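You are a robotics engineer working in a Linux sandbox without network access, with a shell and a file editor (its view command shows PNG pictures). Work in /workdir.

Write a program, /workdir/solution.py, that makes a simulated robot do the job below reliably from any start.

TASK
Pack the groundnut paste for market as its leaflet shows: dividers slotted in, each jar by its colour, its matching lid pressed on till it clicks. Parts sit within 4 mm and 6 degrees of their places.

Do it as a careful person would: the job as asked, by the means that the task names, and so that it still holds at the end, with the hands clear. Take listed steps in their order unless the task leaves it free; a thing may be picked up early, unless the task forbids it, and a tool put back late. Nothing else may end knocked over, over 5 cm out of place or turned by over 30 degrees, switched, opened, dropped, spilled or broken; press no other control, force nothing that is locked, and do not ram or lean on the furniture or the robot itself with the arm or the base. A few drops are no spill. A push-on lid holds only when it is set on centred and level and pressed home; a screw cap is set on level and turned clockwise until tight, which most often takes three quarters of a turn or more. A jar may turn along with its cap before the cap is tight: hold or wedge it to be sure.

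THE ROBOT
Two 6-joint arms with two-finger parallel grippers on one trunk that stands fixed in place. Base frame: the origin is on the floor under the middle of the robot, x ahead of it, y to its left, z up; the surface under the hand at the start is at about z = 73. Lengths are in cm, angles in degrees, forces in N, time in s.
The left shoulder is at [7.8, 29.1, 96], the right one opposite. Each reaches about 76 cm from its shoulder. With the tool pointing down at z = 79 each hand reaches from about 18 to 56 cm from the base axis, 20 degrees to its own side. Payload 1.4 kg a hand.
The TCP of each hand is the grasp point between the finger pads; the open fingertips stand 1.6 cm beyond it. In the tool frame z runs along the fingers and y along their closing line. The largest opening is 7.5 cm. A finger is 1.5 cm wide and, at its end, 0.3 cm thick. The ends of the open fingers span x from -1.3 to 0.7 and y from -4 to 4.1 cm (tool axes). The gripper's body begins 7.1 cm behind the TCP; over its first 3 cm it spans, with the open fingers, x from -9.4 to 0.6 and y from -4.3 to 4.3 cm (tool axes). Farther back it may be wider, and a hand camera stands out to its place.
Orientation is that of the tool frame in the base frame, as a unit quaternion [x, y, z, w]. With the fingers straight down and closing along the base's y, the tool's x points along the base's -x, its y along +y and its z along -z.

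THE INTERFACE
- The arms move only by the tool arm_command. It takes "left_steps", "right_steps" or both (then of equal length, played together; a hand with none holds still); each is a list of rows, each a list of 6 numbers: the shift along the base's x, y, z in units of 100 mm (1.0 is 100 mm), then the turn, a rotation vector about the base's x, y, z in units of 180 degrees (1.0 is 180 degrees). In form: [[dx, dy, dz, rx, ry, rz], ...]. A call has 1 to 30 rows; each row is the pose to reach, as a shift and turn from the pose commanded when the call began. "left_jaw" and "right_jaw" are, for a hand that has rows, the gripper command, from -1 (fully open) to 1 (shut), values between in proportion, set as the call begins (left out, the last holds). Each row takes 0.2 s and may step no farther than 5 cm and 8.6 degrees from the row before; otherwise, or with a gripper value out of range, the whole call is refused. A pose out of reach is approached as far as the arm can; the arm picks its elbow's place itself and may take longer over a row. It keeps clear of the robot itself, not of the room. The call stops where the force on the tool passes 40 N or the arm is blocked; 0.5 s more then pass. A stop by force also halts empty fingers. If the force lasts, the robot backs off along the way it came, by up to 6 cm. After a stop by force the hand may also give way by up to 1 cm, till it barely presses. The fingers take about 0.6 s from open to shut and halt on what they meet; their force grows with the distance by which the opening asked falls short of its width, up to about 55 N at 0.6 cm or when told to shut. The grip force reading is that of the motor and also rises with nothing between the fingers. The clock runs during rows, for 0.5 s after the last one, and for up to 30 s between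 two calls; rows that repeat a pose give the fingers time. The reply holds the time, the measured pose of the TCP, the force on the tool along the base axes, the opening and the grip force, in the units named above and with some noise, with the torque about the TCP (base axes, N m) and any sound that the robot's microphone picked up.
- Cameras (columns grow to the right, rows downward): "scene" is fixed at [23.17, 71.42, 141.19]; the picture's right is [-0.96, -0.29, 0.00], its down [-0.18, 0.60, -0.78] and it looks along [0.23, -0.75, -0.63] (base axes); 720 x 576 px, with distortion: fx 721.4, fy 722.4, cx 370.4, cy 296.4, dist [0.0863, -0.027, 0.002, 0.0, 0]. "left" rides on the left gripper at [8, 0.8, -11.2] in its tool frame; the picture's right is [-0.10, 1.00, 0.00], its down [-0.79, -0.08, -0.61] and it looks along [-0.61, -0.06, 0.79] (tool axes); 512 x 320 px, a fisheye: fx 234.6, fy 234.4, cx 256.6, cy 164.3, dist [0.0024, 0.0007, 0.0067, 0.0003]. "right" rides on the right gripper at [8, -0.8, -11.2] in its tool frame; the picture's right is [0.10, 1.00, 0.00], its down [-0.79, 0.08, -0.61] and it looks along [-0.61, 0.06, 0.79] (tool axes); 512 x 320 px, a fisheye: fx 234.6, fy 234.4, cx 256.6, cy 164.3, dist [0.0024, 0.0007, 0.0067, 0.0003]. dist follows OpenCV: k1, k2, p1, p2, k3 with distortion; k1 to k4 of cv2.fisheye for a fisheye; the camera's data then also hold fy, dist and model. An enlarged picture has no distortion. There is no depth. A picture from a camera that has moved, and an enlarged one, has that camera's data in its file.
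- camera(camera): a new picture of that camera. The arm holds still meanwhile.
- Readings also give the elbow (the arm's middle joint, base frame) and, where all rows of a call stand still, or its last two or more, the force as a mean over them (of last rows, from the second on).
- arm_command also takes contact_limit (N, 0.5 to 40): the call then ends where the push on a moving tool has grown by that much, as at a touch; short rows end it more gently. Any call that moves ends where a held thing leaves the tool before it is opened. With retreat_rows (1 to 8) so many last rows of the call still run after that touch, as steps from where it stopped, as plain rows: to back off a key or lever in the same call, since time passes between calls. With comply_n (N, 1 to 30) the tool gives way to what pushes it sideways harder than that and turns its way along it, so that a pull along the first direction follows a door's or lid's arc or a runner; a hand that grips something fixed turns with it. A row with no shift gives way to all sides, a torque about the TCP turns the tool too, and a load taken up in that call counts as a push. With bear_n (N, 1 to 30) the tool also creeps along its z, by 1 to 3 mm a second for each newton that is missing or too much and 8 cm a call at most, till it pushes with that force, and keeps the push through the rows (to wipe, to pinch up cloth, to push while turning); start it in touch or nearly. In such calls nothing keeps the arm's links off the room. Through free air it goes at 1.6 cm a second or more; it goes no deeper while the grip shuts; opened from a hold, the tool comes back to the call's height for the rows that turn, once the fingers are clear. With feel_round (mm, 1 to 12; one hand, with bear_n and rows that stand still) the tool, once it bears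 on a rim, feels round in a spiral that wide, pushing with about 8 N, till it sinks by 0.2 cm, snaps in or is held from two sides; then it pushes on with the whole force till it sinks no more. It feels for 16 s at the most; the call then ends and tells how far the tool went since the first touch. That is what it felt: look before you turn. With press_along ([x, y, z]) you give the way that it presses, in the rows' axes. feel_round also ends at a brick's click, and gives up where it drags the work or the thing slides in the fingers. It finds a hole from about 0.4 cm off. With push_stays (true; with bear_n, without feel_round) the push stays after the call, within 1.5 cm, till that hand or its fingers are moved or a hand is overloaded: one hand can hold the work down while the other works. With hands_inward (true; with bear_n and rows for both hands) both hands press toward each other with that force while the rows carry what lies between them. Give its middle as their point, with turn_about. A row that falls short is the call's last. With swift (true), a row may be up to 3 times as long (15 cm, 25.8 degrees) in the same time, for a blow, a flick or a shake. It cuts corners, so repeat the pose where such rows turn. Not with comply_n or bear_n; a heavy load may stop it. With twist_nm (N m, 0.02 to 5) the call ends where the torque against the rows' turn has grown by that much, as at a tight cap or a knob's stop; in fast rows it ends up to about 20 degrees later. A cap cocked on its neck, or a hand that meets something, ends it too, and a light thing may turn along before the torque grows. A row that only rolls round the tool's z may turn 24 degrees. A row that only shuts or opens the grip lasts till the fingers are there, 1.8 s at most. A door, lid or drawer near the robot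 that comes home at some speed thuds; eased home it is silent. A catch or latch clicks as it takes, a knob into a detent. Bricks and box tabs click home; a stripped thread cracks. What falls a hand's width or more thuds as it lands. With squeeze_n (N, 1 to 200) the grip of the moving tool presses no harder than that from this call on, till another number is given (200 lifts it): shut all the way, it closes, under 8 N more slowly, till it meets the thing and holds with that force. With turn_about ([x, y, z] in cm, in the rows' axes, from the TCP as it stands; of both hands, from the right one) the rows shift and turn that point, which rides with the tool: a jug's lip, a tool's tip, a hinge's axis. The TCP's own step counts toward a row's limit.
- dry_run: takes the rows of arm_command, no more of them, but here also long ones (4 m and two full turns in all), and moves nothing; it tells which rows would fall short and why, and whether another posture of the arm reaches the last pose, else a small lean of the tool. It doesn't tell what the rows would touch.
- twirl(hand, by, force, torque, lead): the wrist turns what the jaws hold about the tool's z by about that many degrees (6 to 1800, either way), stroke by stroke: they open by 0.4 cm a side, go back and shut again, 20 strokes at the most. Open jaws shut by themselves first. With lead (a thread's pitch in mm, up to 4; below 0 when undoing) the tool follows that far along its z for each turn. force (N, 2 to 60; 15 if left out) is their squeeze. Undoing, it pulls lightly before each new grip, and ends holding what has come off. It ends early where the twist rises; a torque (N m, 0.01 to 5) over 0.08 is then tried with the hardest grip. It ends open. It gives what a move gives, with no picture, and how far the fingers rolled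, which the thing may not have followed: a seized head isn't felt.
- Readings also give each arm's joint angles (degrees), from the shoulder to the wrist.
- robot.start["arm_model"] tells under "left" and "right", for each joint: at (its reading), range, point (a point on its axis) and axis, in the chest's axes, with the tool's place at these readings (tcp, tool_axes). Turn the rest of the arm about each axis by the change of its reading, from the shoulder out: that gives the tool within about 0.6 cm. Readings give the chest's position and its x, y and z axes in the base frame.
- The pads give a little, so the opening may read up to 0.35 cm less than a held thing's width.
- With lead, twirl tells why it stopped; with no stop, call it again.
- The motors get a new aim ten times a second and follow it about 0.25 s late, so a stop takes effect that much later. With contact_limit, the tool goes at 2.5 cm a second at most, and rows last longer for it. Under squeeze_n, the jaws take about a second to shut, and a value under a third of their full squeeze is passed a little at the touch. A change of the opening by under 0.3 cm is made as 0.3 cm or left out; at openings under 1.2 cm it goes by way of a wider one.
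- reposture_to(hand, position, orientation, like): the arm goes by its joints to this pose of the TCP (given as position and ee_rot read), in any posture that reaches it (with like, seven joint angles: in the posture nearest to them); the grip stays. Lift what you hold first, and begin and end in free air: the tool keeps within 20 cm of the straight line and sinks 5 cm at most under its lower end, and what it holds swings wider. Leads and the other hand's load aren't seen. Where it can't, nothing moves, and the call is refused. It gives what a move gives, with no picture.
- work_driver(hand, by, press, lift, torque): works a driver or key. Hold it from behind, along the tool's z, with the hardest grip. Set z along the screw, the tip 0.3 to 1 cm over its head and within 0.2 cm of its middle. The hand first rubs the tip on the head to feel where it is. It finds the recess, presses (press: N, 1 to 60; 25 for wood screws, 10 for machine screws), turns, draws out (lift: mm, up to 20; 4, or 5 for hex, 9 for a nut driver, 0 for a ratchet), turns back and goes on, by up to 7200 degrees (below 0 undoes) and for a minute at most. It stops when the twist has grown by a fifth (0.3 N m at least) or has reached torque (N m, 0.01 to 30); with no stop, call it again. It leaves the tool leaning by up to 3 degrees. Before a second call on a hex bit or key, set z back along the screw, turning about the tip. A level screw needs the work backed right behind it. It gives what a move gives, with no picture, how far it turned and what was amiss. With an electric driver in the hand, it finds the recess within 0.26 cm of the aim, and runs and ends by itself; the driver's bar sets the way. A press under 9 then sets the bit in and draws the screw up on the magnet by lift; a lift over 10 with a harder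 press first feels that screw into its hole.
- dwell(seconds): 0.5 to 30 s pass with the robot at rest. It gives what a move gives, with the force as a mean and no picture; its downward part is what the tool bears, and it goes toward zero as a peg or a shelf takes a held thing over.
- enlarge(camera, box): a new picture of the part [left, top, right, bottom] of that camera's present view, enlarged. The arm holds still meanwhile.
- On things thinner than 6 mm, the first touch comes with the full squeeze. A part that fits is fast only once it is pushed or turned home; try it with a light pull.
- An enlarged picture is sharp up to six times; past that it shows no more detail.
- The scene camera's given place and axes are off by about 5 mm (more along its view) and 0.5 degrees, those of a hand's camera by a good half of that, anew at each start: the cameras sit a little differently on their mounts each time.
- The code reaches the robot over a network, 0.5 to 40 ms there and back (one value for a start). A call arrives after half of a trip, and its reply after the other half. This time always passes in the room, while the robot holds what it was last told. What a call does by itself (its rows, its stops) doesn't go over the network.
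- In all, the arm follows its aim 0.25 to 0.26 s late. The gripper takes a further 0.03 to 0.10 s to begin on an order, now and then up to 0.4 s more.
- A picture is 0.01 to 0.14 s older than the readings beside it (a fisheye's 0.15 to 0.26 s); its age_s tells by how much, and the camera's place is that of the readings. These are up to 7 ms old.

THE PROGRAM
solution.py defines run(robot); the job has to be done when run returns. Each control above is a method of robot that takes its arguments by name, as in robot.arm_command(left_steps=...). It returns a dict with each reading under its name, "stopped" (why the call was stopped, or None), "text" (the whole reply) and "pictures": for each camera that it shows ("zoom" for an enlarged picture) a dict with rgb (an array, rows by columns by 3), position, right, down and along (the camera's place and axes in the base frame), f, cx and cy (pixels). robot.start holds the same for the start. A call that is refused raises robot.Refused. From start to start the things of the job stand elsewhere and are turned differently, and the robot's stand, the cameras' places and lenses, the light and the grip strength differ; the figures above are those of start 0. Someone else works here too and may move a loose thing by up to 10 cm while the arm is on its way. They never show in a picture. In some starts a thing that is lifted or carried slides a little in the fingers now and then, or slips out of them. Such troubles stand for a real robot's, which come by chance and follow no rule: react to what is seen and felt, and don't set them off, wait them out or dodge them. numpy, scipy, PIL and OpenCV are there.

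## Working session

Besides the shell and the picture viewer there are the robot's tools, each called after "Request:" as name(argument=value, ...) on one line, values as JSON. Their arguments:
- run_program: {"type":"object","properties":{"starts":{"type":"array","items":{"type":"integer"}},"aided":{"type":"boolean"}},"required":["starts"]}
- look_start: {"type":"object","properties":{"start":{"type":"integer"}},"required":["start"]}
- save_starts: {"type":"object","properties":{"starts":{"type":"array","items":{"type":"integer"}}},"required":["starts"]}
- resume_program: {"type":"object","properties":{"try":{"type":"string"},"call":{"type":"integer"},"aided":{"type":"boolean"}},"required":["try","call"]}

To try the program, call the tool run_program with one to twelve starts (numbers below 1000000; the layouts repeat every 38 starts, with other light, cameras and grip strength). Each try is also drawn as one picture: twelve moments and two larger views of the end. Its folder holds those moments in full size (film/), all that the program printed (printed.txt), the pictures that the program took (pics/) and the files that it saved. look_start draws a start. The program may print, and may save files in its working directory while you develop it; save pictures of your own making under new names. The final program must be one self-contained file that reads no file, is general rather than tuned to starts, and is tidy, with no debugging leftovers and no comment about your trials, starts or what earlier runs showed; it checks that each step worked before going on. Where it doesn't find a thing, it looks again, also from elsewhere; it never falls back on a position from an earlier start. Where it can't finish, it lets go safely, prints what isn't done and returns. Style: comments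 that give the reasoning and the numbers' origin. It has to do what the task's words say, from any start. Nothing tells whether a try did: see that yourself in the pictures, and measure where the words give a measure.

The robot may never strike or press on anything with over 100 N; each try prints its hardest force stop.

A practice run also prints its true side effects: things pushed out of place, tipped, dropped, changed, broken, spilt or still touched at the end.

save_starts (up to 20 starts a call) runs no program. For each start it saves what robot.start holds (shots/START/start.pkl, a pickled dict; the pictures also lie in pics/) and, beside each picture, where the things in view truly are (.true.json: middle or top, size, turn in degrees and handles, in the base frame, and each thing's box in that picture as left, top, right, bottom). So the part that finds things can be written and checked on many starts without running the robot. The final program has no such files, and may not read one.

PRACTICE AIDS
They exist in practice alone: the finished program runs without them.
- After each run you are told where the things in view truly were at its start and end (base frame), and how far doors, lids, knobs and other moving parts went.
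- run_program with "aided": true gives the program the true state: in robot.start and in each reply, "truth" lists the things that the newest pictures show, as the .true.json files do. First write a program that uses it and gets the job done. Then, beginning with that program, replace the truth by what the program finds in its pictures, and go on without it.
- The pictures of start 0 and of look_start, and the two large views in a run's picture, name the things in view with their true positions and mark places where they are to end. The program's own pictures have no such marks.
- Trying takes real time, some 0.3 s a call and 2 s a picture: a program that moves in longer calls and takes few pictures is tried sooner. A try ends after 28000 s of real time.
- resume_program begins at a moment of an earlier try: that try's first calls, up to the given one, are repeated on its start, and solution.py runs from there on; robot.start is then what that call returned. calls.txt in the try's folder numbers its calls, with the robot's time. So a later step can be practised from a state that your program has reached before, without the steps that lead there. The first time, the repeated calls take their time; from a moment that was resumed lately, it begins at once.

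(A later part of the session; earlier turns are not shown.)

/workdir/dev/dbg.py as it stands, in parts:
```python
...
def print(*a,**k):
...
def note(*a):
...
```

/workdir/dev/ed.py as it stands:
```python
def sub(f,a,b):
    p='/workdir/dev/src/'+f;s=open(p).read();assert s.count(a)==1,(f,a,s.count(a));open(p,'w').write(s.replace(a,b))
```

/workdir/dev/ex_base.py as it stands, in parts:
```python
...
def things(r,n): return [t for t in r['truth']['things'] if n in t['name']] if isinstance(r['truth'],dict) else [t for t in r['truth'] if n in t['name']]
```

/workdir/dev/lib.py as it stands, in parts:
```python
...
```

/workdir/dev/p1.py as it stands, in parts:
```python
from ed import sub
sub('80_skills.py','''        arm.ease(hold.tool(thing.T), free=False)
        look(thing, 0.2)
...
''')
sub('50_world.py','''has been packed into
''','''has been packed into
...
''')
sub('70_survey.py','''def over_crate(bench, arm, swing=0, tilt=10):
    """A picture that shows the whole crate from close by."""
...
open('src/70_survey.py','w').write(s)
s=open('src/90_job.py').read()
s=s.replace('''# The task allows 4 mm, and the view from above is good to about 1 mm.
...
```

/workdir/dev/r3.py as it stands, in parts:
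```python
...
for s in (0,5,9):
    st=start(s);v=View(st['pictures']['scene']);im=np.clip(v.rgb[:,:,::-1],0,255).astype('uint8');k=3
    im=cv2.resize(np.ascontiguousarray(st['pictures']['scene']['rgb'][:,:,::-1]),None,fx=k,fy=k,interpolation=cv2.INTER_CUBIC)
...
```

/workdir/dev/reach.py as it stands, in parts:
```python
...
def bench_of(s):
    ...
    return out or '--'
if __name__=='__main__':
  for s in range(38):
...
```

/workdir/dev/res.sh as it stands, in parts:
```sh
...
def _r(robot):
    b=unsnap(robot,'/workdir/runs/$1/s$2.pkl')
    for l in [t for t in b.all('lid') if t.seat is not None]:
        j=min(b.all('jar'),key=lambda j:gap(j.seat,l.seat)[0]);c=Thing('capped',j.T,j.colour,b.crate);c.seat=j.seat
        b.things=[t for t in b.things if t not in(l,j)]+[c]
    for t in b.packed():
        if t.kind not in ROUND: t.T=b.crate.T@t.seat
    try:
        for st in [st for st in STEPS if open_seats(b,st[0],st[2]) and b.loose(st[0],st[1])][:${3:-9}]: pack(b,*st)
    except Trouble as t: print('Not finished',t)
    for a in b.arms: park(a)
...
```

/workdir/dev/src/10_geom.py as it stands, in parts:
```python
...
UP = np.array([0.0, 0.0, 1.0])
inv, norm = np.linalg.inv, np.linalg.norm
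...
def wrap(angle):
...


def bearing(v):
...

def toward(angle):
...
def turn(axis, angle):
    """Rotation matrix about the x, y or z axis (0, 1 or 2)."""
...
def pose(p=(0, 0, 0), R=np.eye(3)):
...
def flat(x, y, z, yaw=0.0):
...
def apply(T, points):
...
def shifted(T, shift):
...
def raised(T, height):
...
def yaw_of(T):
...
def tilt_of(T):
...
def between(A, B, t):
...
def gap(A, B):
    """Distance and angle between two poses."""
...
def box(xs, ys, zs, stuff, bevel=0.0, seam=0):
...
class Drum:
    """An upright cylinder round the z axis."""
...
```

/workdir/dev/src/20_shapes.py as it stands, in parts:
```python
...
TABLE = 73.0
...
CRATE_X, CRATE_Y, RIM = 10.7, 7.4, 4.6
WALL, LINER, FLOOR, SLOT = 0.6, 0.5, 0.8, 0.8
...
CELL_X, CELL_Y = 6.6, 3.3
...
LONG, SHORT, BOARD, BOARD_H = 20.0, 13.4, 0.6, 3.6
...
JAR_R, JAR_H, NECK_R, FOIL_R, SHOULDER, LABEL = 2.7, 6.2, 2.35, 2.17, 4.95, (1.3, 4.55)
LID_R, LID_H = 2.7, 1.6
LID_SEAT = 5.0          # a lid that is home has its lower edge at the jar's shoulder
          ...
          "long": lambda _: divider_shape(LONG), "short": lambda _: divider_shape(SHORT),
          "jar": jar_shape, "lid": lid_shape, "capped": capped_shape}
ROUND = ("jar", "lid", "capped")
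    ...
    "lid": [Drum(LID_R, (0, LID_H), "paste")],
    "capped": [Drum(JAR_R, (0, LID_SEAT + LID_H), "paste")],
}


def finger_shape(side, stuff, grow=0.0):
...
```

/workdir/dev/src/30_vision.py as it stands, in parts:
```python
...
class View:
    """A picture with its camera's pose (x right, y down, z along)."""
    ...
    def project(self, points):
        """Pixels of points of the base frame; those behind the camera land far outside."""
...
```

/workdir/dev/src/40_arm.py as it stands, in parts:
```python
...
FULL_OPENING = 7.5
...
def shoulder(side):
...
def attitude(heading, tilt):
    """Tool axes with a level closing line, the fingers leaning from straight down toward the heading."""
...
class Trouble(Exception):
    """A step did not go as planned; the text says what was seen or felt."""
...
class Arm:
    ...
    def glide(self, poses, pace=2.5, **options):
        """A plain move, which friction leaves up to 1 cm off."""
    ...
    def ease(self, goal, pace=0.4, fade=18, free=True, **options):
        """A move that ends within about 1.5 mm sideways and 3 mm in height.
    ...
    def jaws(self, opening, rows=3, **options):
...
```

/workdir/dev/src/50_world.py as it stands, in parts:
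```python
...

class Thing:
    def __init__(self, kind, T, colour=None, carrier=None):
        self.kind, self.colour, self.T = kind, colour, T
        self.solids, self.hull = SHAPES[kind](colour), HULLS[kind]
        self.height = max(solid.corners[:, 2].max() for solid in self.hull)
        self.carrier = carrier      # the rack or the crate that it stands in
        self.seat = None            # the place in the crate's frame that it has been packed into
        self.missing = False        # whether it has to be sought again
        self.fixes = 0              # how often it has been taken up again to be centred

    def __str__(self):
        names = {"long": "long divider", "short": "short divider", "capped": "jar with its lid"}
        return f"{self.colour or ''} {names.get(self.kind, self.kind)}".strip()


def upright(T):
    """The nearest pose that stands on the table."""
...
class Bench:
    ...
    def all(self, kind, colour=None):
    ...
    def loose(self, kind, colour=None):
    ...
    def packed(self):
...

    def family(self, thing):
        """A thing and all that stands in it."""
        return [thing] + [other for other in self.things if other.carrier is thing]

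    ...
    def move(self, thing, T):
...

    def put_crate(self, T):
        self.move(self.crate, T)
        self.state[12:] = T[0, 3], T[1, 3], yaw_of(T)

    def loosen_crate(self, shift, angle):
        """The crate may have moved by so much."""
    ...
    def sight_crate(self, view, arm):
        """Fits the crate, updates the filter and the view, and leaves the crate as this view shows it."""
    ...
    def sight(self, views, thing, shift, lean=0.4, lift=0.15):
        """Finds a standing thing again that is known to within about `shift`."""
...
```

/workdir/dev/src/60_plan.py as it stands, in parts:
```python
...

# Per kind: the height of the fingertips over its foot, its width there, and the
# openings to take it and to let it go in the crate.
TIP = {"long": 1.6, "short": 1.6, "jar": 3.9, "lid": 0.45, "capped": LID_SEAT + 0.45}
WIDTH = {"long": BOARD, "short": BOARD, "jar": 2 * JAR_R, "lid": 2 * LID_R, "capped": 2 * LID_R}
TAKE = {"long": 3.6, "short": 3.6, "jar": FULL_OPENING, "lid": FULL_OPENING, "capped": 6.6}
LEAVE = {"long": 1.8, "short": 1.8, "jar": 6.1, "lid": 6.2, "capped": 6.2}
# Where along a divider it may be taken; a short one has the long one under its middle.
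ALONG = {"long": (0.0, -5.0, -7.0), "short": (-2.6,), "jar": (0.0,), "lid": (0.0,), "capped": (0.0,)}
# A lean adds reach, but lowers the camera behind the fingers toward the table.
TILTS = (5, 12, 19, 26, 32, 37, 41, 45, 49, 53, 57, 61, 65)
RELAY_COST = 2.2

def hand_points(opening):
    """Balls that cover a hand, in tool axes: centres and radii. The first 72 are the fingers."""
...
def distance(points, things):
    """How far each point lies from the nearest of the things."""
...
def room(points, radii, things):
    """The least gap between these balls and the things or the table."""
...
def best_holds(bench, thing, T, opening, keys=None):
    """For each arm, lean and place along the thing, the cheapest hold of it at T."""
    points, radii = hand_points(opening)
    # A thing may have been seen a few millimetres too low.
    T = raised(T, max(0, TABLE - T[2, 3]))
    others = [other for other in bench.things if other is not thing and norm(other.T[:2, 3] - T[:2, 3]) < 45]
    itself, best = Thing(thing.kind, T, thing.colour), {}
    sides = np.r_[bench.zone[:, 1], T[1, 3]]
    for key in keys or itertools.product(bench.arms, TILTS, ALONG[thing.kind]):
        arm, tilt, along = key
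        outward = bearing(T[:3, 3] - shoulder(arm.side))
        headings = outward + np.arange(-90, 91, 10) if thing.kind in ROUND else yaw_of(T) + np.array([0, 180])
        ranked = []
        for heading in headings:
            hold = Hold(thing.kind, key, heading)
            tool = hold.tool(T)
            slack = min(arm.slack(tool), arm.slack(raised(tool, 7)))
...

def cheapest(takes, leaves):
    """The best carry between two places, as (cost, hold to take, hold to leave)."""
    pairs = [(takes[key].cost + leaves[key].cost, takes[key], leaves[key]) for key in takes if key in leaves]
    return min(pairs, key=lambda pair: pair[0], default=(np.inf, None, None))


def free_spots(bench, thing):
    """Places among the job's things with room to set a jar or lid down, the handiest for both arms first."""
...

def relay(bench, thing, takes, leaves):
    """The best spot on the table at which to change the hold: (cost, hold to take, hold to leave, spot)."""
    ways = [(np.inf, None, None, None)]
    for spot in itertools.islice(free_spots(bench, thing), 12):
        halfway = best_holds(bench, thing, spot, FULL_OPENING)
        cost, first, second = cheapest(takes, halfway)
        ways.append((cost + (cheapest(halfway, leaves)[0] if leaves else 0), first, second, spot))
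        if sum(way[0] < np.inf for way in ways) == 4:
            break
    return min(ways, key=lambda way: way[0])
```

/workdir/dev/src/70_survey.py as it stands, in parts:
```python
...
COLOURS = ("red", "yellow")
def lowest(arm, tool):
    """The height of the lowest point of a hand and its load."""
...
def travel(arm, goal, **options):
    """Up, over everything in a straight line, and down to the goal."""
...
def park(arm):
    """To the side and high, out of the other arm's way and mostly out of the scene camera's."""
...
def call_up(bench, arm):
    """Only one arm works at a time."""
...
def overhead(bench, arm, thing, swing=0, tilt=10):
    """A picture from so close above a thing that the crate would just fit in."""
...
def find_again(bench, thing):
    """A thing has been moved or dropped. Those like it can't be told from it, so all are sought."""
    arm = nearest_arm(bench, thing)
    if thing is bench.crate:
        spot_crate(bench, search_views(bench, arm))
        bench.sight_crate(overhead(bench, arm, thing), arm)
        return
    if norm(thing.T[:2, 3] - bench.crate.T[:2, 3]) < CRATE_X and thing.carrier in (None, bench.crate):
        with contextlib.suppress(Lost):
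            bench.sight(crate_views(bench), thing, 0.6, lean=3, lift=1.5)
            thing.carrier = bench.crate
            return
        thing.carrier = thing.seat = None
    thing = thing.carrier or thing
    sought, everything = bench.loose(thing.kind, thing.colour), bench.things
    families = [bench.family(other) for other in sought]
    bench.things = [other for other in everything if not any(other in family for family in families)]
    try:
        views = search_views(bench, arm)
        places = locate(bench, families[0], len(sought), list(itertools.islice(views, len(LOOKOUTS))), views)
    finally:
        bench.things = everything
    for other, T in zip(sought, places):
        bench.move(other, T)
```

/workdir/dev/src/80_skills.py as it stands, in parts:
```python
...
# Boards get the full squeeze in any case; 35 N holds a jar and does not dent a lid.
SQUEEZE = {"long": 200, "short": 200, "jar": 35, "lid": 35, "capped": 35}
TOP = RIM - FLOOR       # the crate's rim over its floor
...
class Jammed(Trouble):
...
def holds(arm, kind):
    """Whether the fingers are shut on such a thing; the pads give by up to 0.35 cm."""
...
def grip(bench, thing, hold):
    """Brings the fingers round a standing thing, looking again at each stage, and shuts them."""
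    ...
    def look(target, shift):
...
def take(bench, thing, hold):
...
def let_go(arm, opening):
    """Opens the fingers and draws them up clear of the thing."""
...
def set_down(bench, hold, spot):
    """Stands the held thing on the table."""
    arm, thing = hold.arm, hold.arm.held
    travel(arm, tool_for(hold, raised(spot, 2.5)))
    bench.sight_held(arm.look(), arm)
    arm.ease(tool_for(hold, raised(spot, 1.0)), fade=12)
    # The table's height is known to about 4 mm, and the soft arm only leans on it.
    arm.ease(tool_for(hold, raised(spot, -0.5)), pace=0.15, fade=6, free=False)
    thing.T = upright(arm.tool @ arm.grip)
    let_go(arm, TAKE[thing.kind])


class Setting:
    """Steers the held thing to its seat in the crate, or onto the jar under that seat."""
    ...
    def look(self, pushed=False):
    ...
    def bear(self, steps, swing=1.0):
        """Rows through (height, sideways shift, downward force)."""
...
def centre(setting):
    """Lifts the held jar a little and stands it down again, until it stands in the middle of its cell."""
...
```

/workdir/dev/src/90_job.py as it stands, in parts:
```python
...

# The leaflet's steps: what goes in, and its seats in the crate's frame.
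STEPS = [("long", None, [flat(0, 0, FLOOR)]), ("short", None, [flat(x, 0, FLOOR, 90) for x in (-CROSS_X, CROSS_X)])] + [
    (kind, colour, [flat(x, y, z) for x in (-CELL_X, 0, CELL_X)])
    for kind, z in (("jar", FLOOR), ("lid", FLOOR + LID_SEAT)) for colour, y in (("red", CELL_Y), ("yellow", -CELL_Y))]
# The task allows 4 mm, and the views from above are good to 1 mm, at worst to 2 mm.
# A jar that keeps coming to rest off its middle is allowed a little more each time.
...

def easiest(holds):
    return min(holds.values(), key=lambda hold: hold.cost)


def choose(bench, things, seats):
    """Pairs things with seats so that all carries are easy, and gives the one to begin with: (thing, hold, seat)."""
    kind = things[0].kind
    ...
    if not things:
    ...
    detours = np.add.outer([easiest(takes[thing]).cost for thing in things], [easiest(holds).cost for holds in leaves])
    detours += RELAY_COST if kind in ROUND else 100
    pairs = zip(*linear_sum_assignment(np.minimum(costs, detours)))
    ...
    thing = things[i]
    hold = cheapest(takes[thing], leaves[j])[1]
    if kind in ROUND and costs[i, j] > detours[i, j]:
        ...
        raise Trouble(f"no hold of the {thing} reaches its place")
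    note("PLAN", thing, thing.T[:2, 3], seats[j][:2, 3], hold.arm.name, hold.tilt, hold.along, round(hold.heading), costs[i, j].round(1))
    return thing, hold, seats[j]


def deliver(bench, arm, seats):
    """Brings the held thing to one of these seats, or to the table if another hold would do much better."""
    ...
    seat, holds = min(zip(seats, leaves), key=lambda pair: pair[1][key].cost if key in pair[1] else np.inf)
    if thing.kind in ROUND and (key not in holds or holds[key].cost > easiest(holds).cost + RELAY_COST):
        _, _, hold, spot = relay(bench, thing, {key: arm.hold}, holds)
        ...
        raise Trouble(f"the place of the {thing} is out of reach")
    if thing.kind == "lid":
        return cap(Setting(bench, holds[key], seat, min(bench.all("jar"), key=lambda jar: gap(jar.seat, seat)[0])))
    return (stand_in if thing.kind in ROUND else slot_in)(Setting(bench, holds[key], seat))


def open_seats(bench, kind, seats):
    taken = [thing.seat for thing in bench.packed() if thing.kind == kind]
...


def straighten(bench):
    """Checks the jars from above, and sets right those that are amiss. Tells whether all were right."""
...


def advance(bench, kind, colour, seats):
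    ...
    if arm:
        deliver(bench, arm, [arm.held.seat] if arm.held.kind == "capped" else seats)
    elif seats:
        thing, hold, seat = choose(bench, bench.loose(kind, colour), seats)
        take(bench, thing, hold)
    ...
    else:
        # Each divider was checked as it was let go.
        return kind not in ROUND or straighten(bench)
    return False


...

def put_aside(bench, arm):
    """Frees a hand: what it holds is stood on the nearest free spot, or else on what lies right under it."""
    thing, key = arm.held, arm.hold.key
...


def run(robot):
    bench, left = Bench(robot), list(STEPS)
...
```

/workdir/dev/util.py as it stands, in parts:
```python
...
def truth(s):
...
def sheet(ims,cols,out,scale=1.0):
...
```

```bash
cd /workdir/dev && python3 - <<'E'
from ed import sub
sub('20_shapes.py','''"capped": capped_shape}''','''"capped": capped_shape,
          # Only for planning: a piece of the crate's wall, and the room that all jars will take up.
          "wall": lambda _: [], "load": lambda _: []}''')
sub('20_shapes.py','''    "capped": [Drum(JAR_R, (0, LID_SEAT + LID_H), "paste")],
''','''    "capped": [Drum(JAR_R, (0, LID_SEAT + LID_H), "paste")],
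    "wall": [box((-1, 1), (-0.5, 0.5), (0, RIM), "wood")],
    "load": [box((-CELL_X - JAR_R, CELL_X + JAR_R), (-CELL_Y - JAR_R, CELL_Y + JAR_R), (0, FLOOR + LID_SEAT + LID_H), "paste")],
''')
s=open('src/60_plan.py').read()
a=s.index('# Per kind');b=s.index('# A lean adds')
s=s[:a]+'''# Per kind: the height of the fingertips over its foot, its width there, and the
# openings to take it and to let it go in the crate.
TIP = {"long": 1.6, "short": 1.6, "jar": 3.9, "lid": 0.45, "capped": LID_SEAT + 0.45, "wall": 2.4}
WIDTH = {"long": BOARD, "short": BOARD, "jar": 2 * JAR_R, "lid": 2 * LID_R, "capped": 2 * LID_R, "wall": WALL + LINER}
TAKE = {"long": 3.6, "short": 3.6, "jar": FULL_OPENING, "lid": FULL_OPENING, "capped": 6.6, "wall": 3.0}
LEAVE = {"long": 1.8, "short": 1.8, "jar": 6.1, "lid": 6.2, "capped": 6.2, "wall": 2.2}
# Where along a divider it may be taken; a short one has the long one under its middle.
ALONG = {"long": (0.0, -5.0, -7.0), "short": (-2.6,)}
'''+s[b:]
s=s.replace('ALONG[thing.kind])','ALONG.get(thing.kind, (0.0,)))')
s=s.replace('''def cheapest(takes''','''def easiest(holds):
    return min(holds.values(), key=lambda hold: hold.cost)


def cheapest(takes''')
open('src/60_plan.py','w').write(s)
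sub('80_skills.py','''"capped": 35}''','''"capped": 35, "wall": 35}''')
s=open('src/90_job.py').read()
a=s.index("# The leaflet's steps");b=s.index('# The task allows')
steps=s[a:b];s=s[:a]+s[b:]
s=s.replace('''def easiest(holds):
    return min(holds.values(), key=lambda hold: hold.cost)


''','')
s=s.replace('''    elif seats:
        thing, hold, seat''','''    elif not seats:
        # Each divider was checked as it was let go.
        return kind not in ROUND or straighten(bench)
    elif not (drag_far_lid(bench) if kind in ROUND else shift_far_crate(bench)):
        thing, hold, seat''').replace('''    else:
        # Each divider was checked as it was let go.
        return kind not in ROUND or straighten(bench)
    return False''','''    return False''')
open('src/90_job.py','w').write(s)
sub('50_world.py','''class Thing:''',steps+'''

class Thing:''')
sub('50_world.py','''    def put_crate(self''','''    @contextlib.contextmanager
    def imagine(self, thing, T):
        """Has a thing stand elsewhere on the map for a while."""
        before = thing.T
        self.move(thing, T)
        try:
            yield
        finally:
            self.move(thing, before)

    @contextlib.contextmanager
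    def only(self, things):
        """Has the map hold just these things for a while."""
        before, self.things = self.things, things
        try:
            yield
        finally:
            self.things = before

    def put_crate(self''')
sub('70_survey.py','''    sought, everything = bench.loose(thing.kind, thing.colour), bench.things
''','''    sought = bench.loose(thing.kind, thing.colour)
''')
sub('70_survey.py','''    bench.things = [other for other in everything if not any(other in family for family in families)]
    try:
''','''    with bench.only([other for other in bench.things if not any(other in family for family in families)]):
''')
sub('70_survey.py','''    finally:
        bench.things = everything
''','')
E
cat > src/85_fetch.py <<'E'


# ---------------------------------------------------------------------------
# Bringing near what stands too far
# ---------------------------------------------------------------------------

# The costs of holds that lean by about 37 and 48 degrees. Beyond the first, the camera
# looks too flat to find a slot; beyond the second, it all but touches the table.
HARD_SLOT, HARD_LID = 2.5, 6.0
NO_HOLD = 20.0
# Where the crate's walls are whole, between the slots.
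WALLS = ([flat(x, s * (CRATE_Y - WIDTH["wall"] / 2), 0) for x in (-CELL_X, 0, CELL_X) for s in (-1, 1)]
         + [flat(s * (CRATE_X - WIDTH["wall"] / 2), y, 0, 90) for y in (-CELL_Y, CELL_Y) for s in (-1, 1)])


def effort(bench, thing, T, opening):
    return min((hold.cost for hold in best_holds(bench, thing, T, opening).values()), default=NO_HOLD)


def way_is_free(bench, thing, goal):
    """Whether the crate or a lid can slide there with 1 cm to spare."""
    foot = [JAR_R * toward(a) for a in range(0, 360, 30)] if thing.kind in ROUND else list(itertools.product(
        np.linspace(-CRATE_X, CRATE_X, 15), np.linspace(-CRATE_Y, CRATE_Y, 11), [0]))
    swept = np.vstack([apply(between(thing.T, goal, t), foot) + UP for t in np.linspace(0.3, 1, 8)])
    return distance(swept, [other for other in bench.things if other not in bench.family(thing)]).min() > 1


def slot_effort(bench, T):
    """The cost of the hardest divider still to go in, were the crate to stand at T."""
    with bench.imagine(bench.crate, T):
        return max(effort(bench, Thing(kind, None), T @ seat, LEAVE[kind])
                   for kind, _, seats in STEPS[:2] for seat in open_seats(bench, kind, seats))


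def wall_hold(bench, goal):
    """The best hold of one of the crate's walls that also works at the goal: (wall, hold)."""
    ways = [(np.inf, None, None)]
    for place in WALLS:
        wall = Thing("wall", bench.crate.T @ place, carrier=bench.crate)
        takes = best_holds(bench, wall, wall.T, TAKE["wall"])
        with bench.imagine(bench.crate, goal):
            leaves = best_holds(bench, wall, goal @ place, LEAVE["wall"], list(takes))
        cost, first, second = cheapest(takes, leaves)
        if first and abs(wrap(first.heading - second.heading)) < 45:
            ways.append((cost, wall, first))
    return min(ways, key=lambda way: way[0])[1:]


def plan_shift(bench):
    """Where to slide the crate, within 4.5 cm and 20 degrees, so that its slots are easier to reach: (goal, wall, hold)."""
    start = upright(bench.crate.T)
    now, ranked = slot_effort(bench, start), []
    if now < HARD_SLOT:
        return None
    for length, angle, yaw in itertools.product((1.5, 3, 4.5), range(90, 271, 20), range(-20, 21, 10)):
        goal = shifted(start, length * toward(angle)) @ flat(0, 0, 0, yaw)
        if way_is_free(bench, bench.crate, goal):
            ranked.append((slot_effort(bench, goal) + length / 20 + abs(yaw) / 60, goal))
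    for cost, goal in sorted(ranked, key=lambda entry: entry[0]):
        if cost > now - 0.8:
            break
        wall, hold = wall_hold(bench, goal)
        if hold:
            note("PLAN", "shift", (goal - start)[:2, 3], np.array([wrap(yaw_of(goal) - yaw_of(start)), now, cost]), hold.arm.name, hold.tilt)
            return goal, wall, hold
    return None


def shift_far_crate(bench):
    """A hand can lean along a divider only, which adds little reach across it. Tells whether the crate was moved."""
    plan = plan_shift(bench)
    if not plan:
        return False
    goal, wall, hold = plan
    arm, crate = hold.arm, bench.crate
    with bench.only(bench.things + [wall]):
        grip(bench, wall, hold)
    try:
        motion = goal @ inv(upright(crate.T))
        bench.put_crate(goal)
        bench.loosen_crate(1.0, 4.0)
        arm.ease(motion @ arm.aim, pace=0.3, fade=8, free=False)
    finally:
        let_go(arm, LEAVE["wall"])
    bench.sight_crate(overhead(bench, arm, crate), arm)
    note("DONE", gap(upright(crate.T), goal))
    return True


def touch(bench, lid, shift):
    """The best way to lay shut fingertips on a lid all along its way: (cost, arm, tool pose, fingertip).

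    Rolled on its side the hand can lie much flatter, as its camera is then clear of the table.
    """
    points, radii = hand_points(0)
    others, best = [other for other in bench.things if other is not lid], (np.inf, None, None, None)
    top = upright(lid.T)[:3, 3] + LID_H * UP
    for arm, tilt, roll, swing, short in itertools.product(
            bench.arms, (40, 46, 51, 56, 60, 64), (0, -50, 50, -85, 85), (0, -15, 15, -30, 30), (0, 0.7, 1.4)):
        outward = bearing(top - shoulder(arm.side))
        R = attitude(outward + swing, tilt) @ turn(2, roll)
        tip = points[(points[:72] @ R[2]).argmin()]
        tool = pose(top - short * toward(outward) - R @ tip, R)
        slack = min(arm.slack(tool), arm.slack(shifted(tool, shift)))
        cost = tilt / 20 + abs(roll) / 100 + abs(swing) / 60 + short + max(0, 10 - slack) / 6
        if slack > 0 and cost < best[0]:
            free = min(room(apply(tool, points) + t * shift, radii, others) for t in np.linspace(0, 1, 6))
            cost += 2 * max(0, 1.2 - free)
            if free > 0.4 and cost < best[0]:
                best = cost, arm, tool, tip
    return best


def lid_effort(bench, lid, T):
    """The cost of taking a lid at T once the jars are all in the crate."""
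    with bench.only([thing for thing in bench.things if thing.kind != "jar"] + [Thing("load", bench.crate.T)]):
        return effort(bench, lid, T, TAKE["lid"])


def plan_drag(bench):
    """A lid that is too hard to take, and how to drag it to a better place: (lid, shift, arm, tool pose, fingertip)."""
    for lid in bench.loose("lid"):
        now, ranked = 0 if lid.carrier else lid_effort(bench, lid, lid.T), []
        if now < HARD_LID:
            continue
        for length, angle in itertools.product((4, 7, 10, 13), range(80, 281, 20)):
            goal = shifted(lid.T, length * toward(angle))
            if way_is_free(bench, lid, goal):
                ranked.append((lid_effort(bench, lid, goal) + length / 10, length * toward(angle)))
        for cost, shift in sorted(ranked, key=lambda entry: entry[0]):
            if cost > now - 1.5:
                break
            _, arm, tool, tip = touch(bench, lid, shift)
            if arm:
                note("PLAN", "drag", lid.T[:2, 3], np.r_[shift[:2], now, cost], arm.name, round(180 - tilt_of(tool)))
                return lid, shift, arm, tool, tip
    return None


def drag_far_lid(bench):
    """Shut fingertips reach 5 cm farther than a grasp, and draw along what they press on. Tells whether a lid was moved."""
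    plan = plan_drag(bench)
    if not plan:
        return False
    lid, shift, arm, tool, tip = plan
    call_up(bench, arm)
    travel(arm, raised(tool, 7), opening=FULL_OPENING)
    mapped = lid.T
    bench.sight([arm.look()], lid, 1.0)
    tool, start = shifted(tool, (lid.T - mapped)[:3, 3] * [1, 1, 0]), lid.T
    arm.jaws(0, rows=7, squeeze_n=20)
    arm.ease(raised(tool, 1.5), fade=12)
    # 5 N is ten times the lid's weight, and too little to tip it from near its edge.
    arm.bear([(raised(tool, height), 0) for height in np.linspace(1.3, -0.3, 10)]
             + [(raised(tool, -0.3), force) for force in np.linspace(0, 5, 8)]
             + [(shifted(tool, t * shift - 0.3 * UP), 5) for t in np.linspace(0, 1, round(norm(shift) / 0.3))]
             + [(shifted(tool, shift - 0.3 * UP), force) for force in np.linspace(5, 0, 8)], tip)
    arm.ease(shifted(tool, shift + 7 * UP), fade=4, free=False)
    arm.jaws(FULL_OPENING)
    lid.T = shifted(start, shift)
    bench.sight([arm.look()], lid, 1.0)
    note("DONE", lid.T[:2, 3])
    return True
E
python3 - <<'E'
import re
s=open('/workdir/dev/src/90_job.py').read()
a=s.index('def open_seats');b=s.index('def straighten');f=s[a:b]
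open('/workdir/dev/src/90_job.py','w').write(s[:a]+s[b:])
from ed import sub
sub('50_world.py','''    def family(self, thing):''','''    def open_seats(self, kind, seats):
        taken = [thing.seat for thing in self.packed() if thing.kind == kind]
        taken += [thing.seat @ pose(LID_SEAT * UP) for thing in self.all("capped") if kind == "lid"]
        return [seat for seat in seats if all(gap(seat, other)[0] > 1 for other in taken)]

    def family(self, thing):''')
E
sed -i 's/open_seats(bench, /bench.open_seats(/' src/85_fetch.py src/90_job.py; sed -i 's/open_seats(b,/b.open_seats(/' res.sh
cat > dry.py <<'E'
# plan the whole job on true layouts, without a robot
from reach import *
import lib,time,multiprocessing as mp
def one(s):
    o=[];lib.note=lambda *a:o.append(f'[{a[1]}{a[2]}{a[3]}{a[4][0]}{a[5]}]') if a[0]=='PLAN' and isinstance(a[1],str) else None
    b=bench_of(s);b.zone=np.array([t.T[:2,3] for t in b.things]);rack=b.all('rack')[0]
    for i,t in enumerate(b.all('lid')): t.colour=COLOURS[i<3]
    for t in b.things:
        if t.kind in('long','short'): t.carrier=rack
    try:
        for kind,col,seats in STEPS:
            n=0
            while b.open_seats(kind,seats):
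                n+=1;assert n<12
                p=plan_drag(b) if kind in ROUND else plan_shift(b)
                if p and kind in ROUND: p[0].T=shifted(p[0].T,p[1]);continue
                if p: b.move(b.crate,p[0]);continue
                t,h,seat=choose(b,b.loose(kind,col),b.open_seats(kind,seats));o.append(f'{h.arm.name[0]}{h.tilt}')
                L=best_holds(b,t,b.crate.T@seat,LEAVE[kind])
                if kind in ROUND and (h.key not in L or L[h.key].cost>easiest(L).cost+RELAY_COST):
                    r=relay(b,t,{h.key:h},L)
                    if r[2]: t.T=r[3];o[-1]+='>';continue
                t.T=b.crate.T@seat;t.seat=seat;t.carrier=b.crate
    except Exception as e: o.append('FAIL '+repr(e))
    return f'{s} '+' '.join(o)
if __name__=='__main__':
    with mp.Pool(2) as p:
        for r in p.imap(one,list(map(int,sys.argv[1:])) or range(38)): print(r)
E
./mk.sh dbg.py; python3 -c "
from lib import *
print([(t['name'],t.get('colour')) for t in truth(26) if 'lid' in t['name']], truth(26)[0].keys())"; time python3 dry.py 9 13 15 18 24 25 26 31 33
```

```text
[('jar lid', None), ('jar lid', None), ('jar lid', None), ('jar lid', None), ('jar lid', None), ('jar lid', None)] dict_keys(['name', 'centre', 'size', 'yaw', 'tilt', 'foot_top_z', 'box'])
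9 [shift[-1.93  2.3 ][10.    3.05  1.24]r19] l26 r26 l12 [drag[ 74.8 -29.2][-3.5   6.06  6.83  3.6 ]r51] l53> r32 l32 l26 l41 l19 l19 r32 r32> l32 l26 r19 r26 r45> l12
13 l19 l19 l12 [drag[70.  -7.4][-6.58 -2.39  7.2   1.87]r46] l37 l32 l26 l37 l65> l19 l19 r37 r19> l32 l26 r26 r32 r45> l12
15 [shift[-2.95  0.52][-20.    20.     2.74]l19] l19 r37 r26 l12> l37> r37 r26 l19 l12> l12> l12> l12> l12> l12> l12> l12> l12> l12> l12> FAIL AssertionError()
18 l19 l19 l12 [drag[ 74.8 -23.7][-9.4   3.42  7.97  2.08]r46] [drag[68.5 -2.3][  2.26 -12.8   20.     4.53]r46] l32 l26 l26 l19 l49> r26 l19 r32 l26 r19> l26 r26 r32 r45> l19
24 [shift[-2.6 -1.5][-20.     4.53   1.91]l19] l19 r32 r26 [drag[ 77.4 -18.4][-7.   0.  20.   3.6]r51] l12> r32 l32 l19 l45 l32 l19 r32 l26 r26 r49 r12> r12> l32 l19
25 [shift[-2.89  3.45][20.   20.    2.08]r12] r26 l32 l26 l12> l19> l45 r32 r19 l49> l32 l26 l19 r45 r32 r19 r26> l32 r32 r19
26 [shift[-1.3  -0.75][-20.    20.     2.96]l26] r37 l26 l26 [drag[75.  -2.7][-5.   -8.66 20.    4.54]r56] l37 l41 l26> r37 l26 l26 FAIL Trouble('a yellow jar is out of reach')
31 l26 l26 l19 l37 l32 l26 l19 l37 l19 r19> l32 l26 FAIL Trouble('a red lid is out of reach')
33 [shift[-3.9   2.25][10.    4.71  1.35]l19] l26 l26 l12 [drag[ 77.1 -16.5][-9.4  -3.42 20.    4.13]r51] l37 l26 l19 l41 l19 l19 r45 l32 r12> l26 r32 r37 l19
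real	2m10.993s
user	4m7.459s
sys	0m0.146s
```

```bash
cd /workdir/dev && cat > r7.py <<'E'
from reach import *
ims=[]
for s in (26,6,15,22):
    st=start(s);v=View(st['pictures']['scene']);im=np.ascontiguousarray(st['pictures']['scene']['rgb'][:,:,::-1]);b=bench_of(s)
    Z=np.array([t.T[:3,3]*[1,1,0]+UP*TABLE for t in b.things]);H=Z[ConvexHull(Z[:,:2]).vertices]
    cv2.polylines(im,[v.project(H).astype(np.int32)],True,(0,255,0))
    for x in(20,30,40):
        p=v.project([(x,y,TABLE) for y in range(-40,41,10)]).astype(np.int32);cv2.polylines(im,[p],False,(255,255,0));cv2.putText(im,str(x),tuple(p[-1]),0,.5,(255,255,0))
    ims.append(im)
sheet(ims,2,'v/a.png')
E
python3 r7.py
```

```text
(no output)
```

View /workdir/dev/v/a.png

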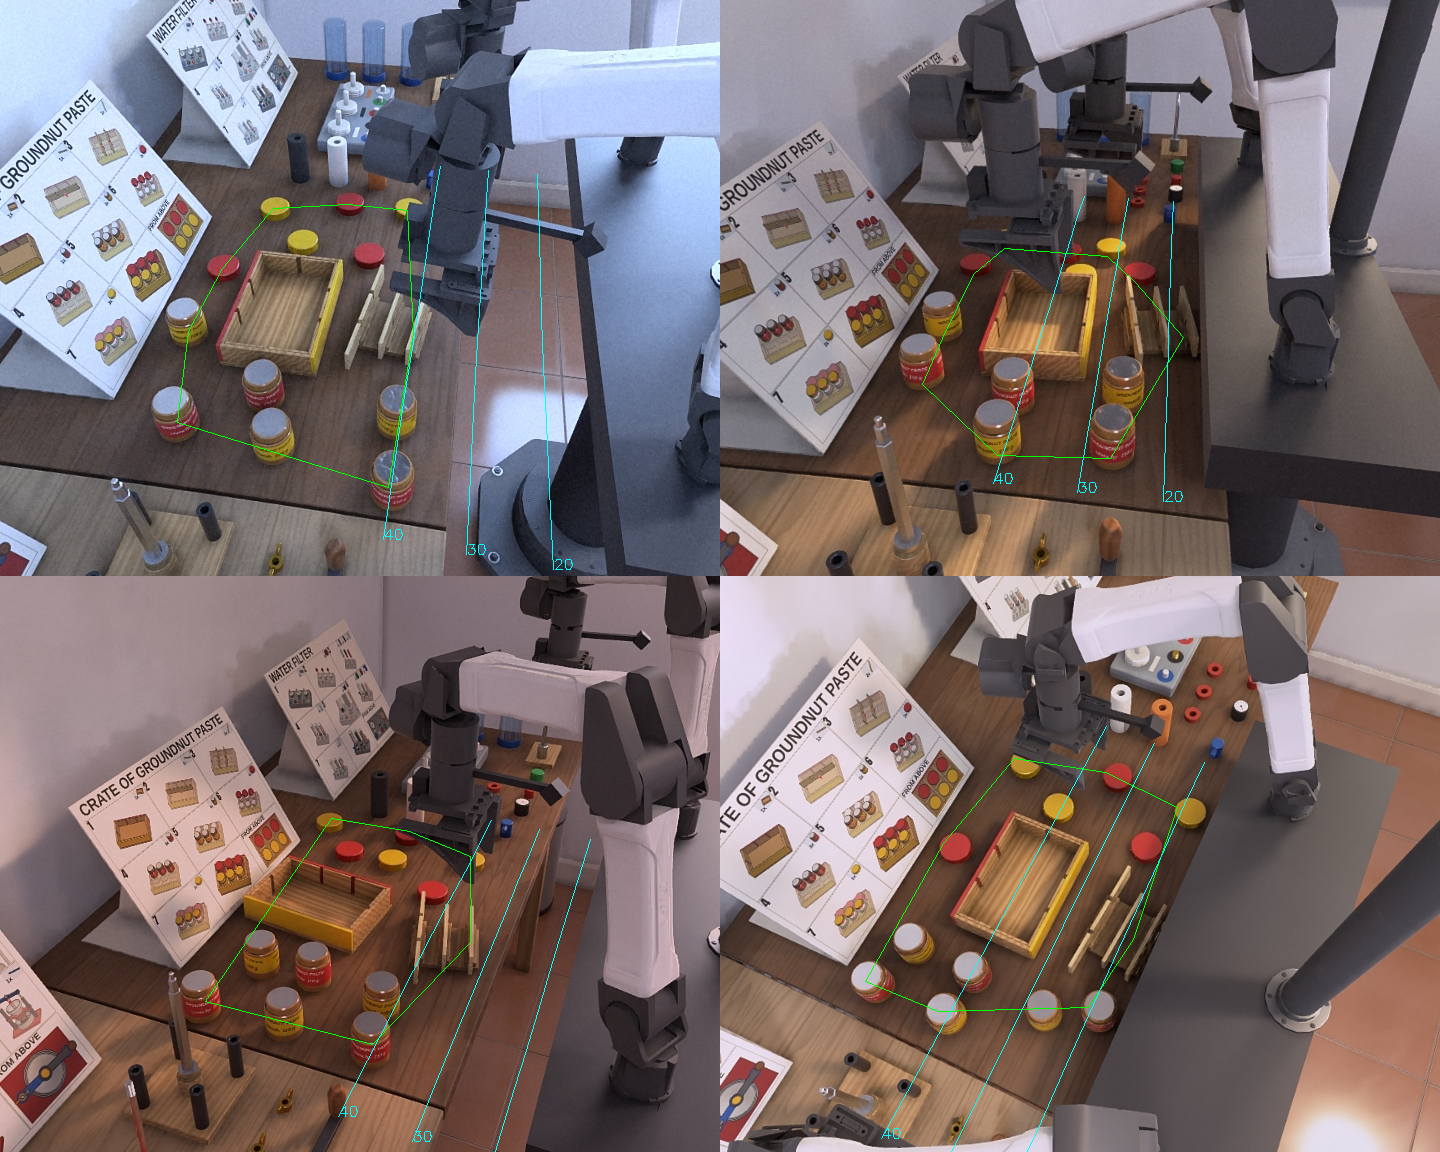

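```bash
cd /workdir/dev && python3 - <<'E'
from ed import sub
s=open('src/60_plan.py').read()
s=s.replace('RELAY_COST = 2.2','RELAY_COST = 1.4')
a=s.index('def relay(')
s=s[:a]+'''def relay(bench, thing, takes, leaves=None):
    """The best spot on the table at which to change the hold: (cost, hold to take, hold to leave, spot).

    With no seat to go on to, the spot has to suit a time when the crate is full.
    """
    ways = [(np.inf, None, None, None)]
    with bench.only(bench.things + ([] if leaves else [Thing("load", bench.crate.T)])):
        for spot in itertools.islice(free_spots(bench, thing), 14):
            halfway = best_holds(bench, thing, spot, FULL_OPENING)
            cost, first, second = cheapest(takes, halfway)
            if first:
                ways.append((cost + (cheapest(halfway, leaves)[0] if leaves else easiest(halfway).cost), first, second, spot))
            if sum(way[0] < np.inf for way in ways) == 4:
                break
    return min(ways, key=lambda way: way[0])


def route(bench, thing, takes, leaves):
    """The best next carry toward a seat: (hold to take, hold to leave, spot on the table or None for the seat)."""
    cost, first, second = cheapest(takes, leaves)
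    if thing.kind in ROUND and leaves and cost > easiest(takes).cost + easiest(leaves).cost + RELAY_COST + 0.5:
        detour, *way = relay(bench, thing, takes, leaves)
        if detour + RELAY_COST < cost:
            return way
    if not first:
        raise Trouble(f"no hold of the {thing} reaches its place")
    return first, second, None
'''
open('src/60_plan.py','w').write(s)

s=open('src/85_fetch.py').read()
s=s.replace('HARD_SLOT, HARD_LID','HARD_SLOT, HARD_TAKE')
a=s.index('def lid_effort');b=s.index('    call_up(bench, arm)\n    travel(arm, raised(tool, 7)')
s=s[:a]+'''def later_effort(bench, thing, T):
    """The cost of taking a jar or lid at T once the other jars are all in the crate."""
    with bench.only([other for other in bench.things if other.kind != "jar"] + [Thing("load", bench.crate.T)]):
        return effort(bench, thing, T, FULL_OPENING)


def plan_drag(bench, lid, now):
    """How to drag a lid to where it is easier to take: (shift, arm, tool pose, fingertip), or None."""
    ranked = []
    for length, angle in itertools.product((4, 7, 10, 13), range(80, 281, 20)):
        goal = shifted(lid.T, length * toward(angle))
        if way_is_free(bench, lid, goal):
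            cost = min(later_effort(bench, lid, goal), effort(bench, lid, goal, FULL_OPENING) + RELAY_COST)
            ranked.append((cost + length / 10, length * toward(angle)))
    for cost, shift in sorted(ranked, key=lambda entry: entry[0]):
        if cost > now - 1.5:
            break
        _, arm, tool, tip = touch(bench, lid, shift)
        if arm:
            note("PLAN", "drag", lid.T[:2, 3], np.r_[shift[:2], now, cost], arm.name, round(180 - tilt_of(tool)))
            return shift, arm, tool, tip
    return None


def drag(bench, lid, shift, arm, tool, tip):
    """Shut fingertips reach 5 cm farther than a grasp, and draw along what they press on."""
'''+s[b:]
s=s.replace('''    note("DONE", lid.T[:2, 3])
    return True
''','''    note("DONE", lid.T[:2, 3])


def put_aside(bench, arm):
    _, _, hold, spot = relay(bench, arm.held, {arm.hold.key: arm.hold})
    if not hold:
        raise Trouble(f"there is no room to put the {arm.held} down")
    set_down(bench, hold, spot)


def fetch_far_thing(bench, wanted):
    """Brings near a jar or lid that is too far, or that the full crate would bar. Tells whether it moved anything."""
    loose = [thing for thing in bench.things if thing.kind in ROUND and not thing.carrier]
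    for thing in loose:
        later = later_effort(bench, thing, thing.T)
        if later < HARD_TAKE:
            continue
        takes = best_holds(bench, thing, thing.T, FULL_OPENING)
        now = easiest(takes).cost if takes else NO_HOLD
        if thing.kind == "lid" and now > HARD_TAKE - 1:
            plan = plan_drag(bench, thing, min(later, now + RELAY_COST))
            if plan:
                drag(bench, thing, *plan)
                return True
        if now < later - 1:
            hold = relay(bench, thing, takes)[1]
            if hold:
                note("PLAN", "fetch", thing.T[:2, 3], np.r_[now, later], hold.arm.name, hold.tilt)
                take(bench, thing, hold)
                put_aside(bench, hold.arm)
                return True
    return False
''').replace('def fetch_far_thing(bench, wanted)','def fetch_far_thing(bench)')
open('src/85_fetch.py','w').write(s)

s=open('src/90_job.py').read()
s=s.replace('''    detours += RELAY_COST if''','''    detours += RELAY_COST + 0.8 if''')
a=s.index('    hold = cheapest(takes[thing], leaves[j])[1]');b=s.index('    note("PLAN", thing')
s=s[:a]+'''    hold = route(bench, thing, takes[thing], leaves[j])[0]
'''+s[b:]
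a=s.index('    if thing.kind in ROUND and (key not in');b=s.index('    if thing.kind == "lid":\n        return cap')
s=s[:a]+'''    _, hold, spot = route(bench, thing, {key: arm.hold}, holds)
    if spot is not None:
        note("RELAY", spot[:2, 3])
        return set_down(bench, hold, spot)
'''+s[b:]
s=s.replace('holds[key], seat','hold, seat')
s=s.replace('''    if arm:
        deliver(bench, arm, [arm.held.seat] if arm.held.kind == "capped" else seats)
''','''    if arm and arm.held.kind == "capped":
        centre(Setting(bench, arm.hold, arm.held.seat))
    elif arm and (arm.held.kind, arm.held.colour) == (kind, colour):
        deliver(bench, arm, seats)
    elif arm:
        put_aside(bench, arm)
''').replace('drag_far_lid(bench)','fetch_far_thing(bench)')
a=s.index('def put_aside');b=s.index('def run(')
s=s[:a]+'''def free_hand(bench, arm):
    """What a hand still holds is stood on a free spot, or else on what lies right under it."""
    with contextlib.suppress(Trouble):
        if arm.held.kind in ("jar", "lid"):
            put_aside(bench, arm)
        else:
            arm.glide([raised(arm.tool, TABLE - lowest(arm, arm.tool))], pace=0.4, contact_limit=8)
    if arm.held:
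        let_go(arm, LEAVE[arm.held.kind])


'''+s[b:]
s=s.replace('''                put_aside(bench, arm)
            park(arm)''','''                free_hand(bench, arm)
            park(arm)''')
open('src/90_job.py','w').write(s)
sub('80_skills.py','''    thing.T = upright(arm.tool @ arm.grip)
''','''    thing.T, thing.seat = upright(arm.tool @ arm.grip), None
''')
E
cat > dry.py <<'E'
# plan the whole job on true layouts, without a robot
from reach import *
import lib,time,multiprocessing as mp
def _take(b,t,h): h.arm.held,h.arm.hold,t.carrier=t,h,None
def _down(b,h,spot): h.arm.held.T=spot;h.arm.held=None;O[-1]+='>'
def _drag(b,l,shift,*a): l.T=shifted(l.T,shift)
lib.take,lib.set_down,lib.drag=_take,_down,_drag;O=[]
def one(s):
    o=O;o.clear();lib.note=lambda *a:o.append(f'[{a[1]}{a[2].round()}{a[3].round(1)}{a[4][0]}{a[5]}]') if a[0]=='PLAN' and isinstance(a[1],str) else None
    b=bench_of(s);b.zone=np.array([t.T[:2,3] for t in b.things]);rack=b.all('rack')[0];t0=time.time()
    for i,t in enumerate(b.all('lid')): t.colour=COLOURS[i<3]
    for t in b.things:
        if t.kind in('long','short'): t.carrier=rack
    try:
        for kind,col,seats in STEPS:
            n=0
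            while b.open_seats(kind,seats):
                n+=1;assert n<12
                if kind in ROUND and fetch_far_thing(b): continue
                p=kind not in ROUND and plan_shift(b)
                if p: b.move(b.crate,p[0]);continue
                t,h,seat=choose(b,b.loose(kind,col),b.open_seats(kind,seats));o.append(f'{h.arm.name[0]}{h.tilt}')
                spot=route(b,t,{h.key:h},best_holds(b,t,b.crate.T@seat,LEAVE[kind]))[2]
                if spot is not None: t.T=spot;o[-1]+='>';continue
                t.T=b.crate.T@seat;t.seat=seat;t.carrier=b.crate
    except Exception as e: o.append('FAIL '+repr(e))
    return re.sub(r'\.(?=[ \]])','',re.sub(' +',' ',f'{s} '+' '.join(o)+f' t{time.time()-t0:.0f}'))
import re
if __name__=='__main__':
    with mp.Pool(2) as p:
        for r in p.imap(one,list(map(int,sys.argv[1:])) or range(38)): print(r,flush=True)
E
./mk.sh dbg.py; export OMP_NUM_THREADS=1; time python3 dry.py 13 15 18 24 25 26 31 33
```

```text
13 l19 l19 l12 [fetch[70 8][ 5.2 20 ]l49]> [drag[70 -7][-6.6 -2.4 7.2 1.9]r46] l37 l32 l26 l37 l19 l19 r37 r19> l32 l26 r26 r32 r45 t22
15 [shift[-3 1][-20 20 2.7]l19] l19 r37 r26 l12> l37> r37 r26 l19 l49 l32 l19 r37 r26 r19 r49 r41 r32 t29
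18 l19 l19 l12 [drag[ 75 -24][-9.4 3.4 8 2.1]r46] [drag[68 -2][ 2.3 -12.8 7 4.5]r46] l32 l26 l26 l19 l49 l19 r32 l26 r19> l26 r26 r32 r45 t24
24 [shift[-3 -2][-20 4.5 1.9]l19] l19 r32 r26 [drag[ 77 -18][-7 0 20 3.6]r51] l41 l32 l19 l45 l32 l19 r32 l26 r26 r49 r12> l37 l19 t29
25 [shift[-3 3][20 20 2.1]r12] r26 l32 l26 l45 l41 l32 l49 l26 l19 r45 r32 r19 r26> l32 r32 r19 t27
26 [shift[-1 -1][-20 20 3]l26] r37 l26 l26 [drag[75 -3][-5 -8.7 20 4.5]r56] l37 l41 l41 l26 l26 FAIL Trouble('a yellow jar is out of reach') t17
31 l26 l26 l19 l37 l32 l26 l19 l37 l19 r19> l32 l26 FAIL Trouble('a red lid is out of reach') t56
33 [shift[-4 2][10 4.7 1.3]l19] l26 l26 l12 [drag[ 77 -16][-9.4 -3.4 20 4.1]r51] l37 l26 l19 l41 l19 l19 r45 l32 r12> l26 r32 r37 l19 t25
real	2m9.284s
user	3m47.687s
sys	0m0.142s
```

```bash
cd /workdir/dev && python3 - <<'E'
from ed import sub
sub('60_plan.py','''            if first:
                ways.append((cost + (cheapest''','''            if first:
                # Setting down on the bare table needs little care.
                cost -= 0.7 * second.cost
                ways.append((cost + (cheapest''')
E
cat > r8.py <<'E'
from reach import *
import lib;lib.note=lambda *a:None
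b=bench_of(31);b.zone=np.array([t.T[:2,3] for t in b.things]);L=max(b.all('lid'),key=lambda t:effort(b,t,t.T,7.5));print(L.T[:2,3],b.crate.T[:2,3])
for length, angle in itertools.product((4, 7, 10, 13), range(80, 281, 20)):
    g=shifted(L.T,length*toward(angle))
    if way_is_free(b,L,g):
        e=later_effort(b,L,g),effort(b,L,g,7.5)
        if min(e)<20: print(length,angle,np.round(e,1),touch(b,L,length*toward(angle))[0])
b=bench_of(26);b.zone=np.array([t.T[:2,3] for t in b.things]);J=b.all('jar')[0];C=b.crate.T
for l,a,yaw in itertools.product((1.5,3,4.5),range(90,271,20),range(-20,21,10)):
    g=shifted(C,l*toward(a))@flat(0,0,0,yaw)
    if way_is_free(b,b.crate,g):
        e=slot_effort(b,g)
        with b.imagine(b.crate,g):
            if e<4.2: print(l,a,yaw,round(e,1),round(later_effort(b,J,J.T),1),round(effort(b,J,J.T,7.5),1),end=' | ')
E
python3 r8.py
```

```text
[69.5  1.7] [56.5  6.5]
4 80 [20.   6.2] 3.5057741842472403
4 100 [20.   4.6] 4.504747360925183
7 80 [20.   5.5] 4.801284125842831
7 100 [20.  4.] inf
10 80 [20.  5.] inf
10 100 [20.   4.6] inf
10 260 [4. 4.] inf
10 280 [5.1 5.1] inf
13 80 [20.   5.3] inf
1.5 150 10 3.1 20.0 6.1 | 1.5 210 -20 2.6 20.0 20.0 | 1.5 210 10 3.6 7.4 20.0 | 1.5 230 -20 2.6 20.0 20.0 | 1.5 250 -20 3.1 20.0 20.0 | 3 210 -10 3.2 7.2 20.0 | 3 230 -10 3.8 20.0 20.0 | 3 250 -10 4.0 20.0 20.0 | 
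```

```bash
cd /workdir/dev && cat > r8.py <<'E'
from reach import *
import lib;lib.note=lambda *a:None
for s in (31,13,18):
  b=bench_of(s);b.zone=np.array([t.T[:2,3] for t in b.things]);C=b.crate.T
  H=[t for t in b.things if t.kind in ROUND and later_effort(b,t,t.T)>6];print('\n',s,[(t.kind,t.T[:2,3],round(later_effort(b,t,t.T),1)) for t in H]);R=[]
  for l,a,yaw in itertools.product((3,4.5),range(90,271,20),range(-20,21,10)):
    g=shifted(C,l*toward(a))@flat(0,0,0,yaw)
    if way_is_free(b,b.crate,g):
        e=slot_effort(b,g)
        with b.imagine(b.crate,g): R.append((np.round([later_effort(b,t,t.T) for t in H],1).tolist(),round(float(e),1),l,a,yaw))
  print(sorted(R,key=lambda r:sum(r[0])+r[1])[:4])
  if s==31:
    lib.note=lambda *a:print(a)
    b.move(b.crate,shifted(C,(-4.5,0,0)));b.things.append(Thing('long',b.crate.T@flat(0,0,FLOOR)));plan_drag(b,H[0],20)
E
python3 r8.py
```

```text
 31 [('lid', array([69.5,  1.7]), 20.0)]
[([20.0], 0.7, 3, 170, 10), ([20.0], 0.7, 3, 190, 20), ([20.0], 0.7, 4.5, 170, 0), ([20.0], 0.7, 4.5, 190, 0)]
('PLAN', 'drag', array([69.5,  1.7]), array([ -6.5 , -11.26,  20.  ,   2.38]), 'right', 51)

 13 [('jar', array([70.3,  8.2]), 20.0), ('lid', array([70. , -7.4]), np.float64(7.2))]
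[([6.2, 5.2], 0.9, 3, 170, -10), ([4.4, 7.2], 0.8, 4.5, 230, -20), ([4.4, 7.2], 1.0, 4.5, 230, -10), ([6.8, 5.2], 0.7, 3, 150, 0)]

 18 [('lid', array([ 74.8, -23.7]), np.float64(8.0)), ('lid', array([68.5, -2.3]), 20.0)]
[([8.0, 6.2], 0.6, 3, 130, 10), ([8.0, 6.4], 0.7, 3, 150, 20), ([8.0, 20.0], 0.6, 3, 150, 10), ([8.0, 20.0], 0.6, 3, 210, 10)]
```

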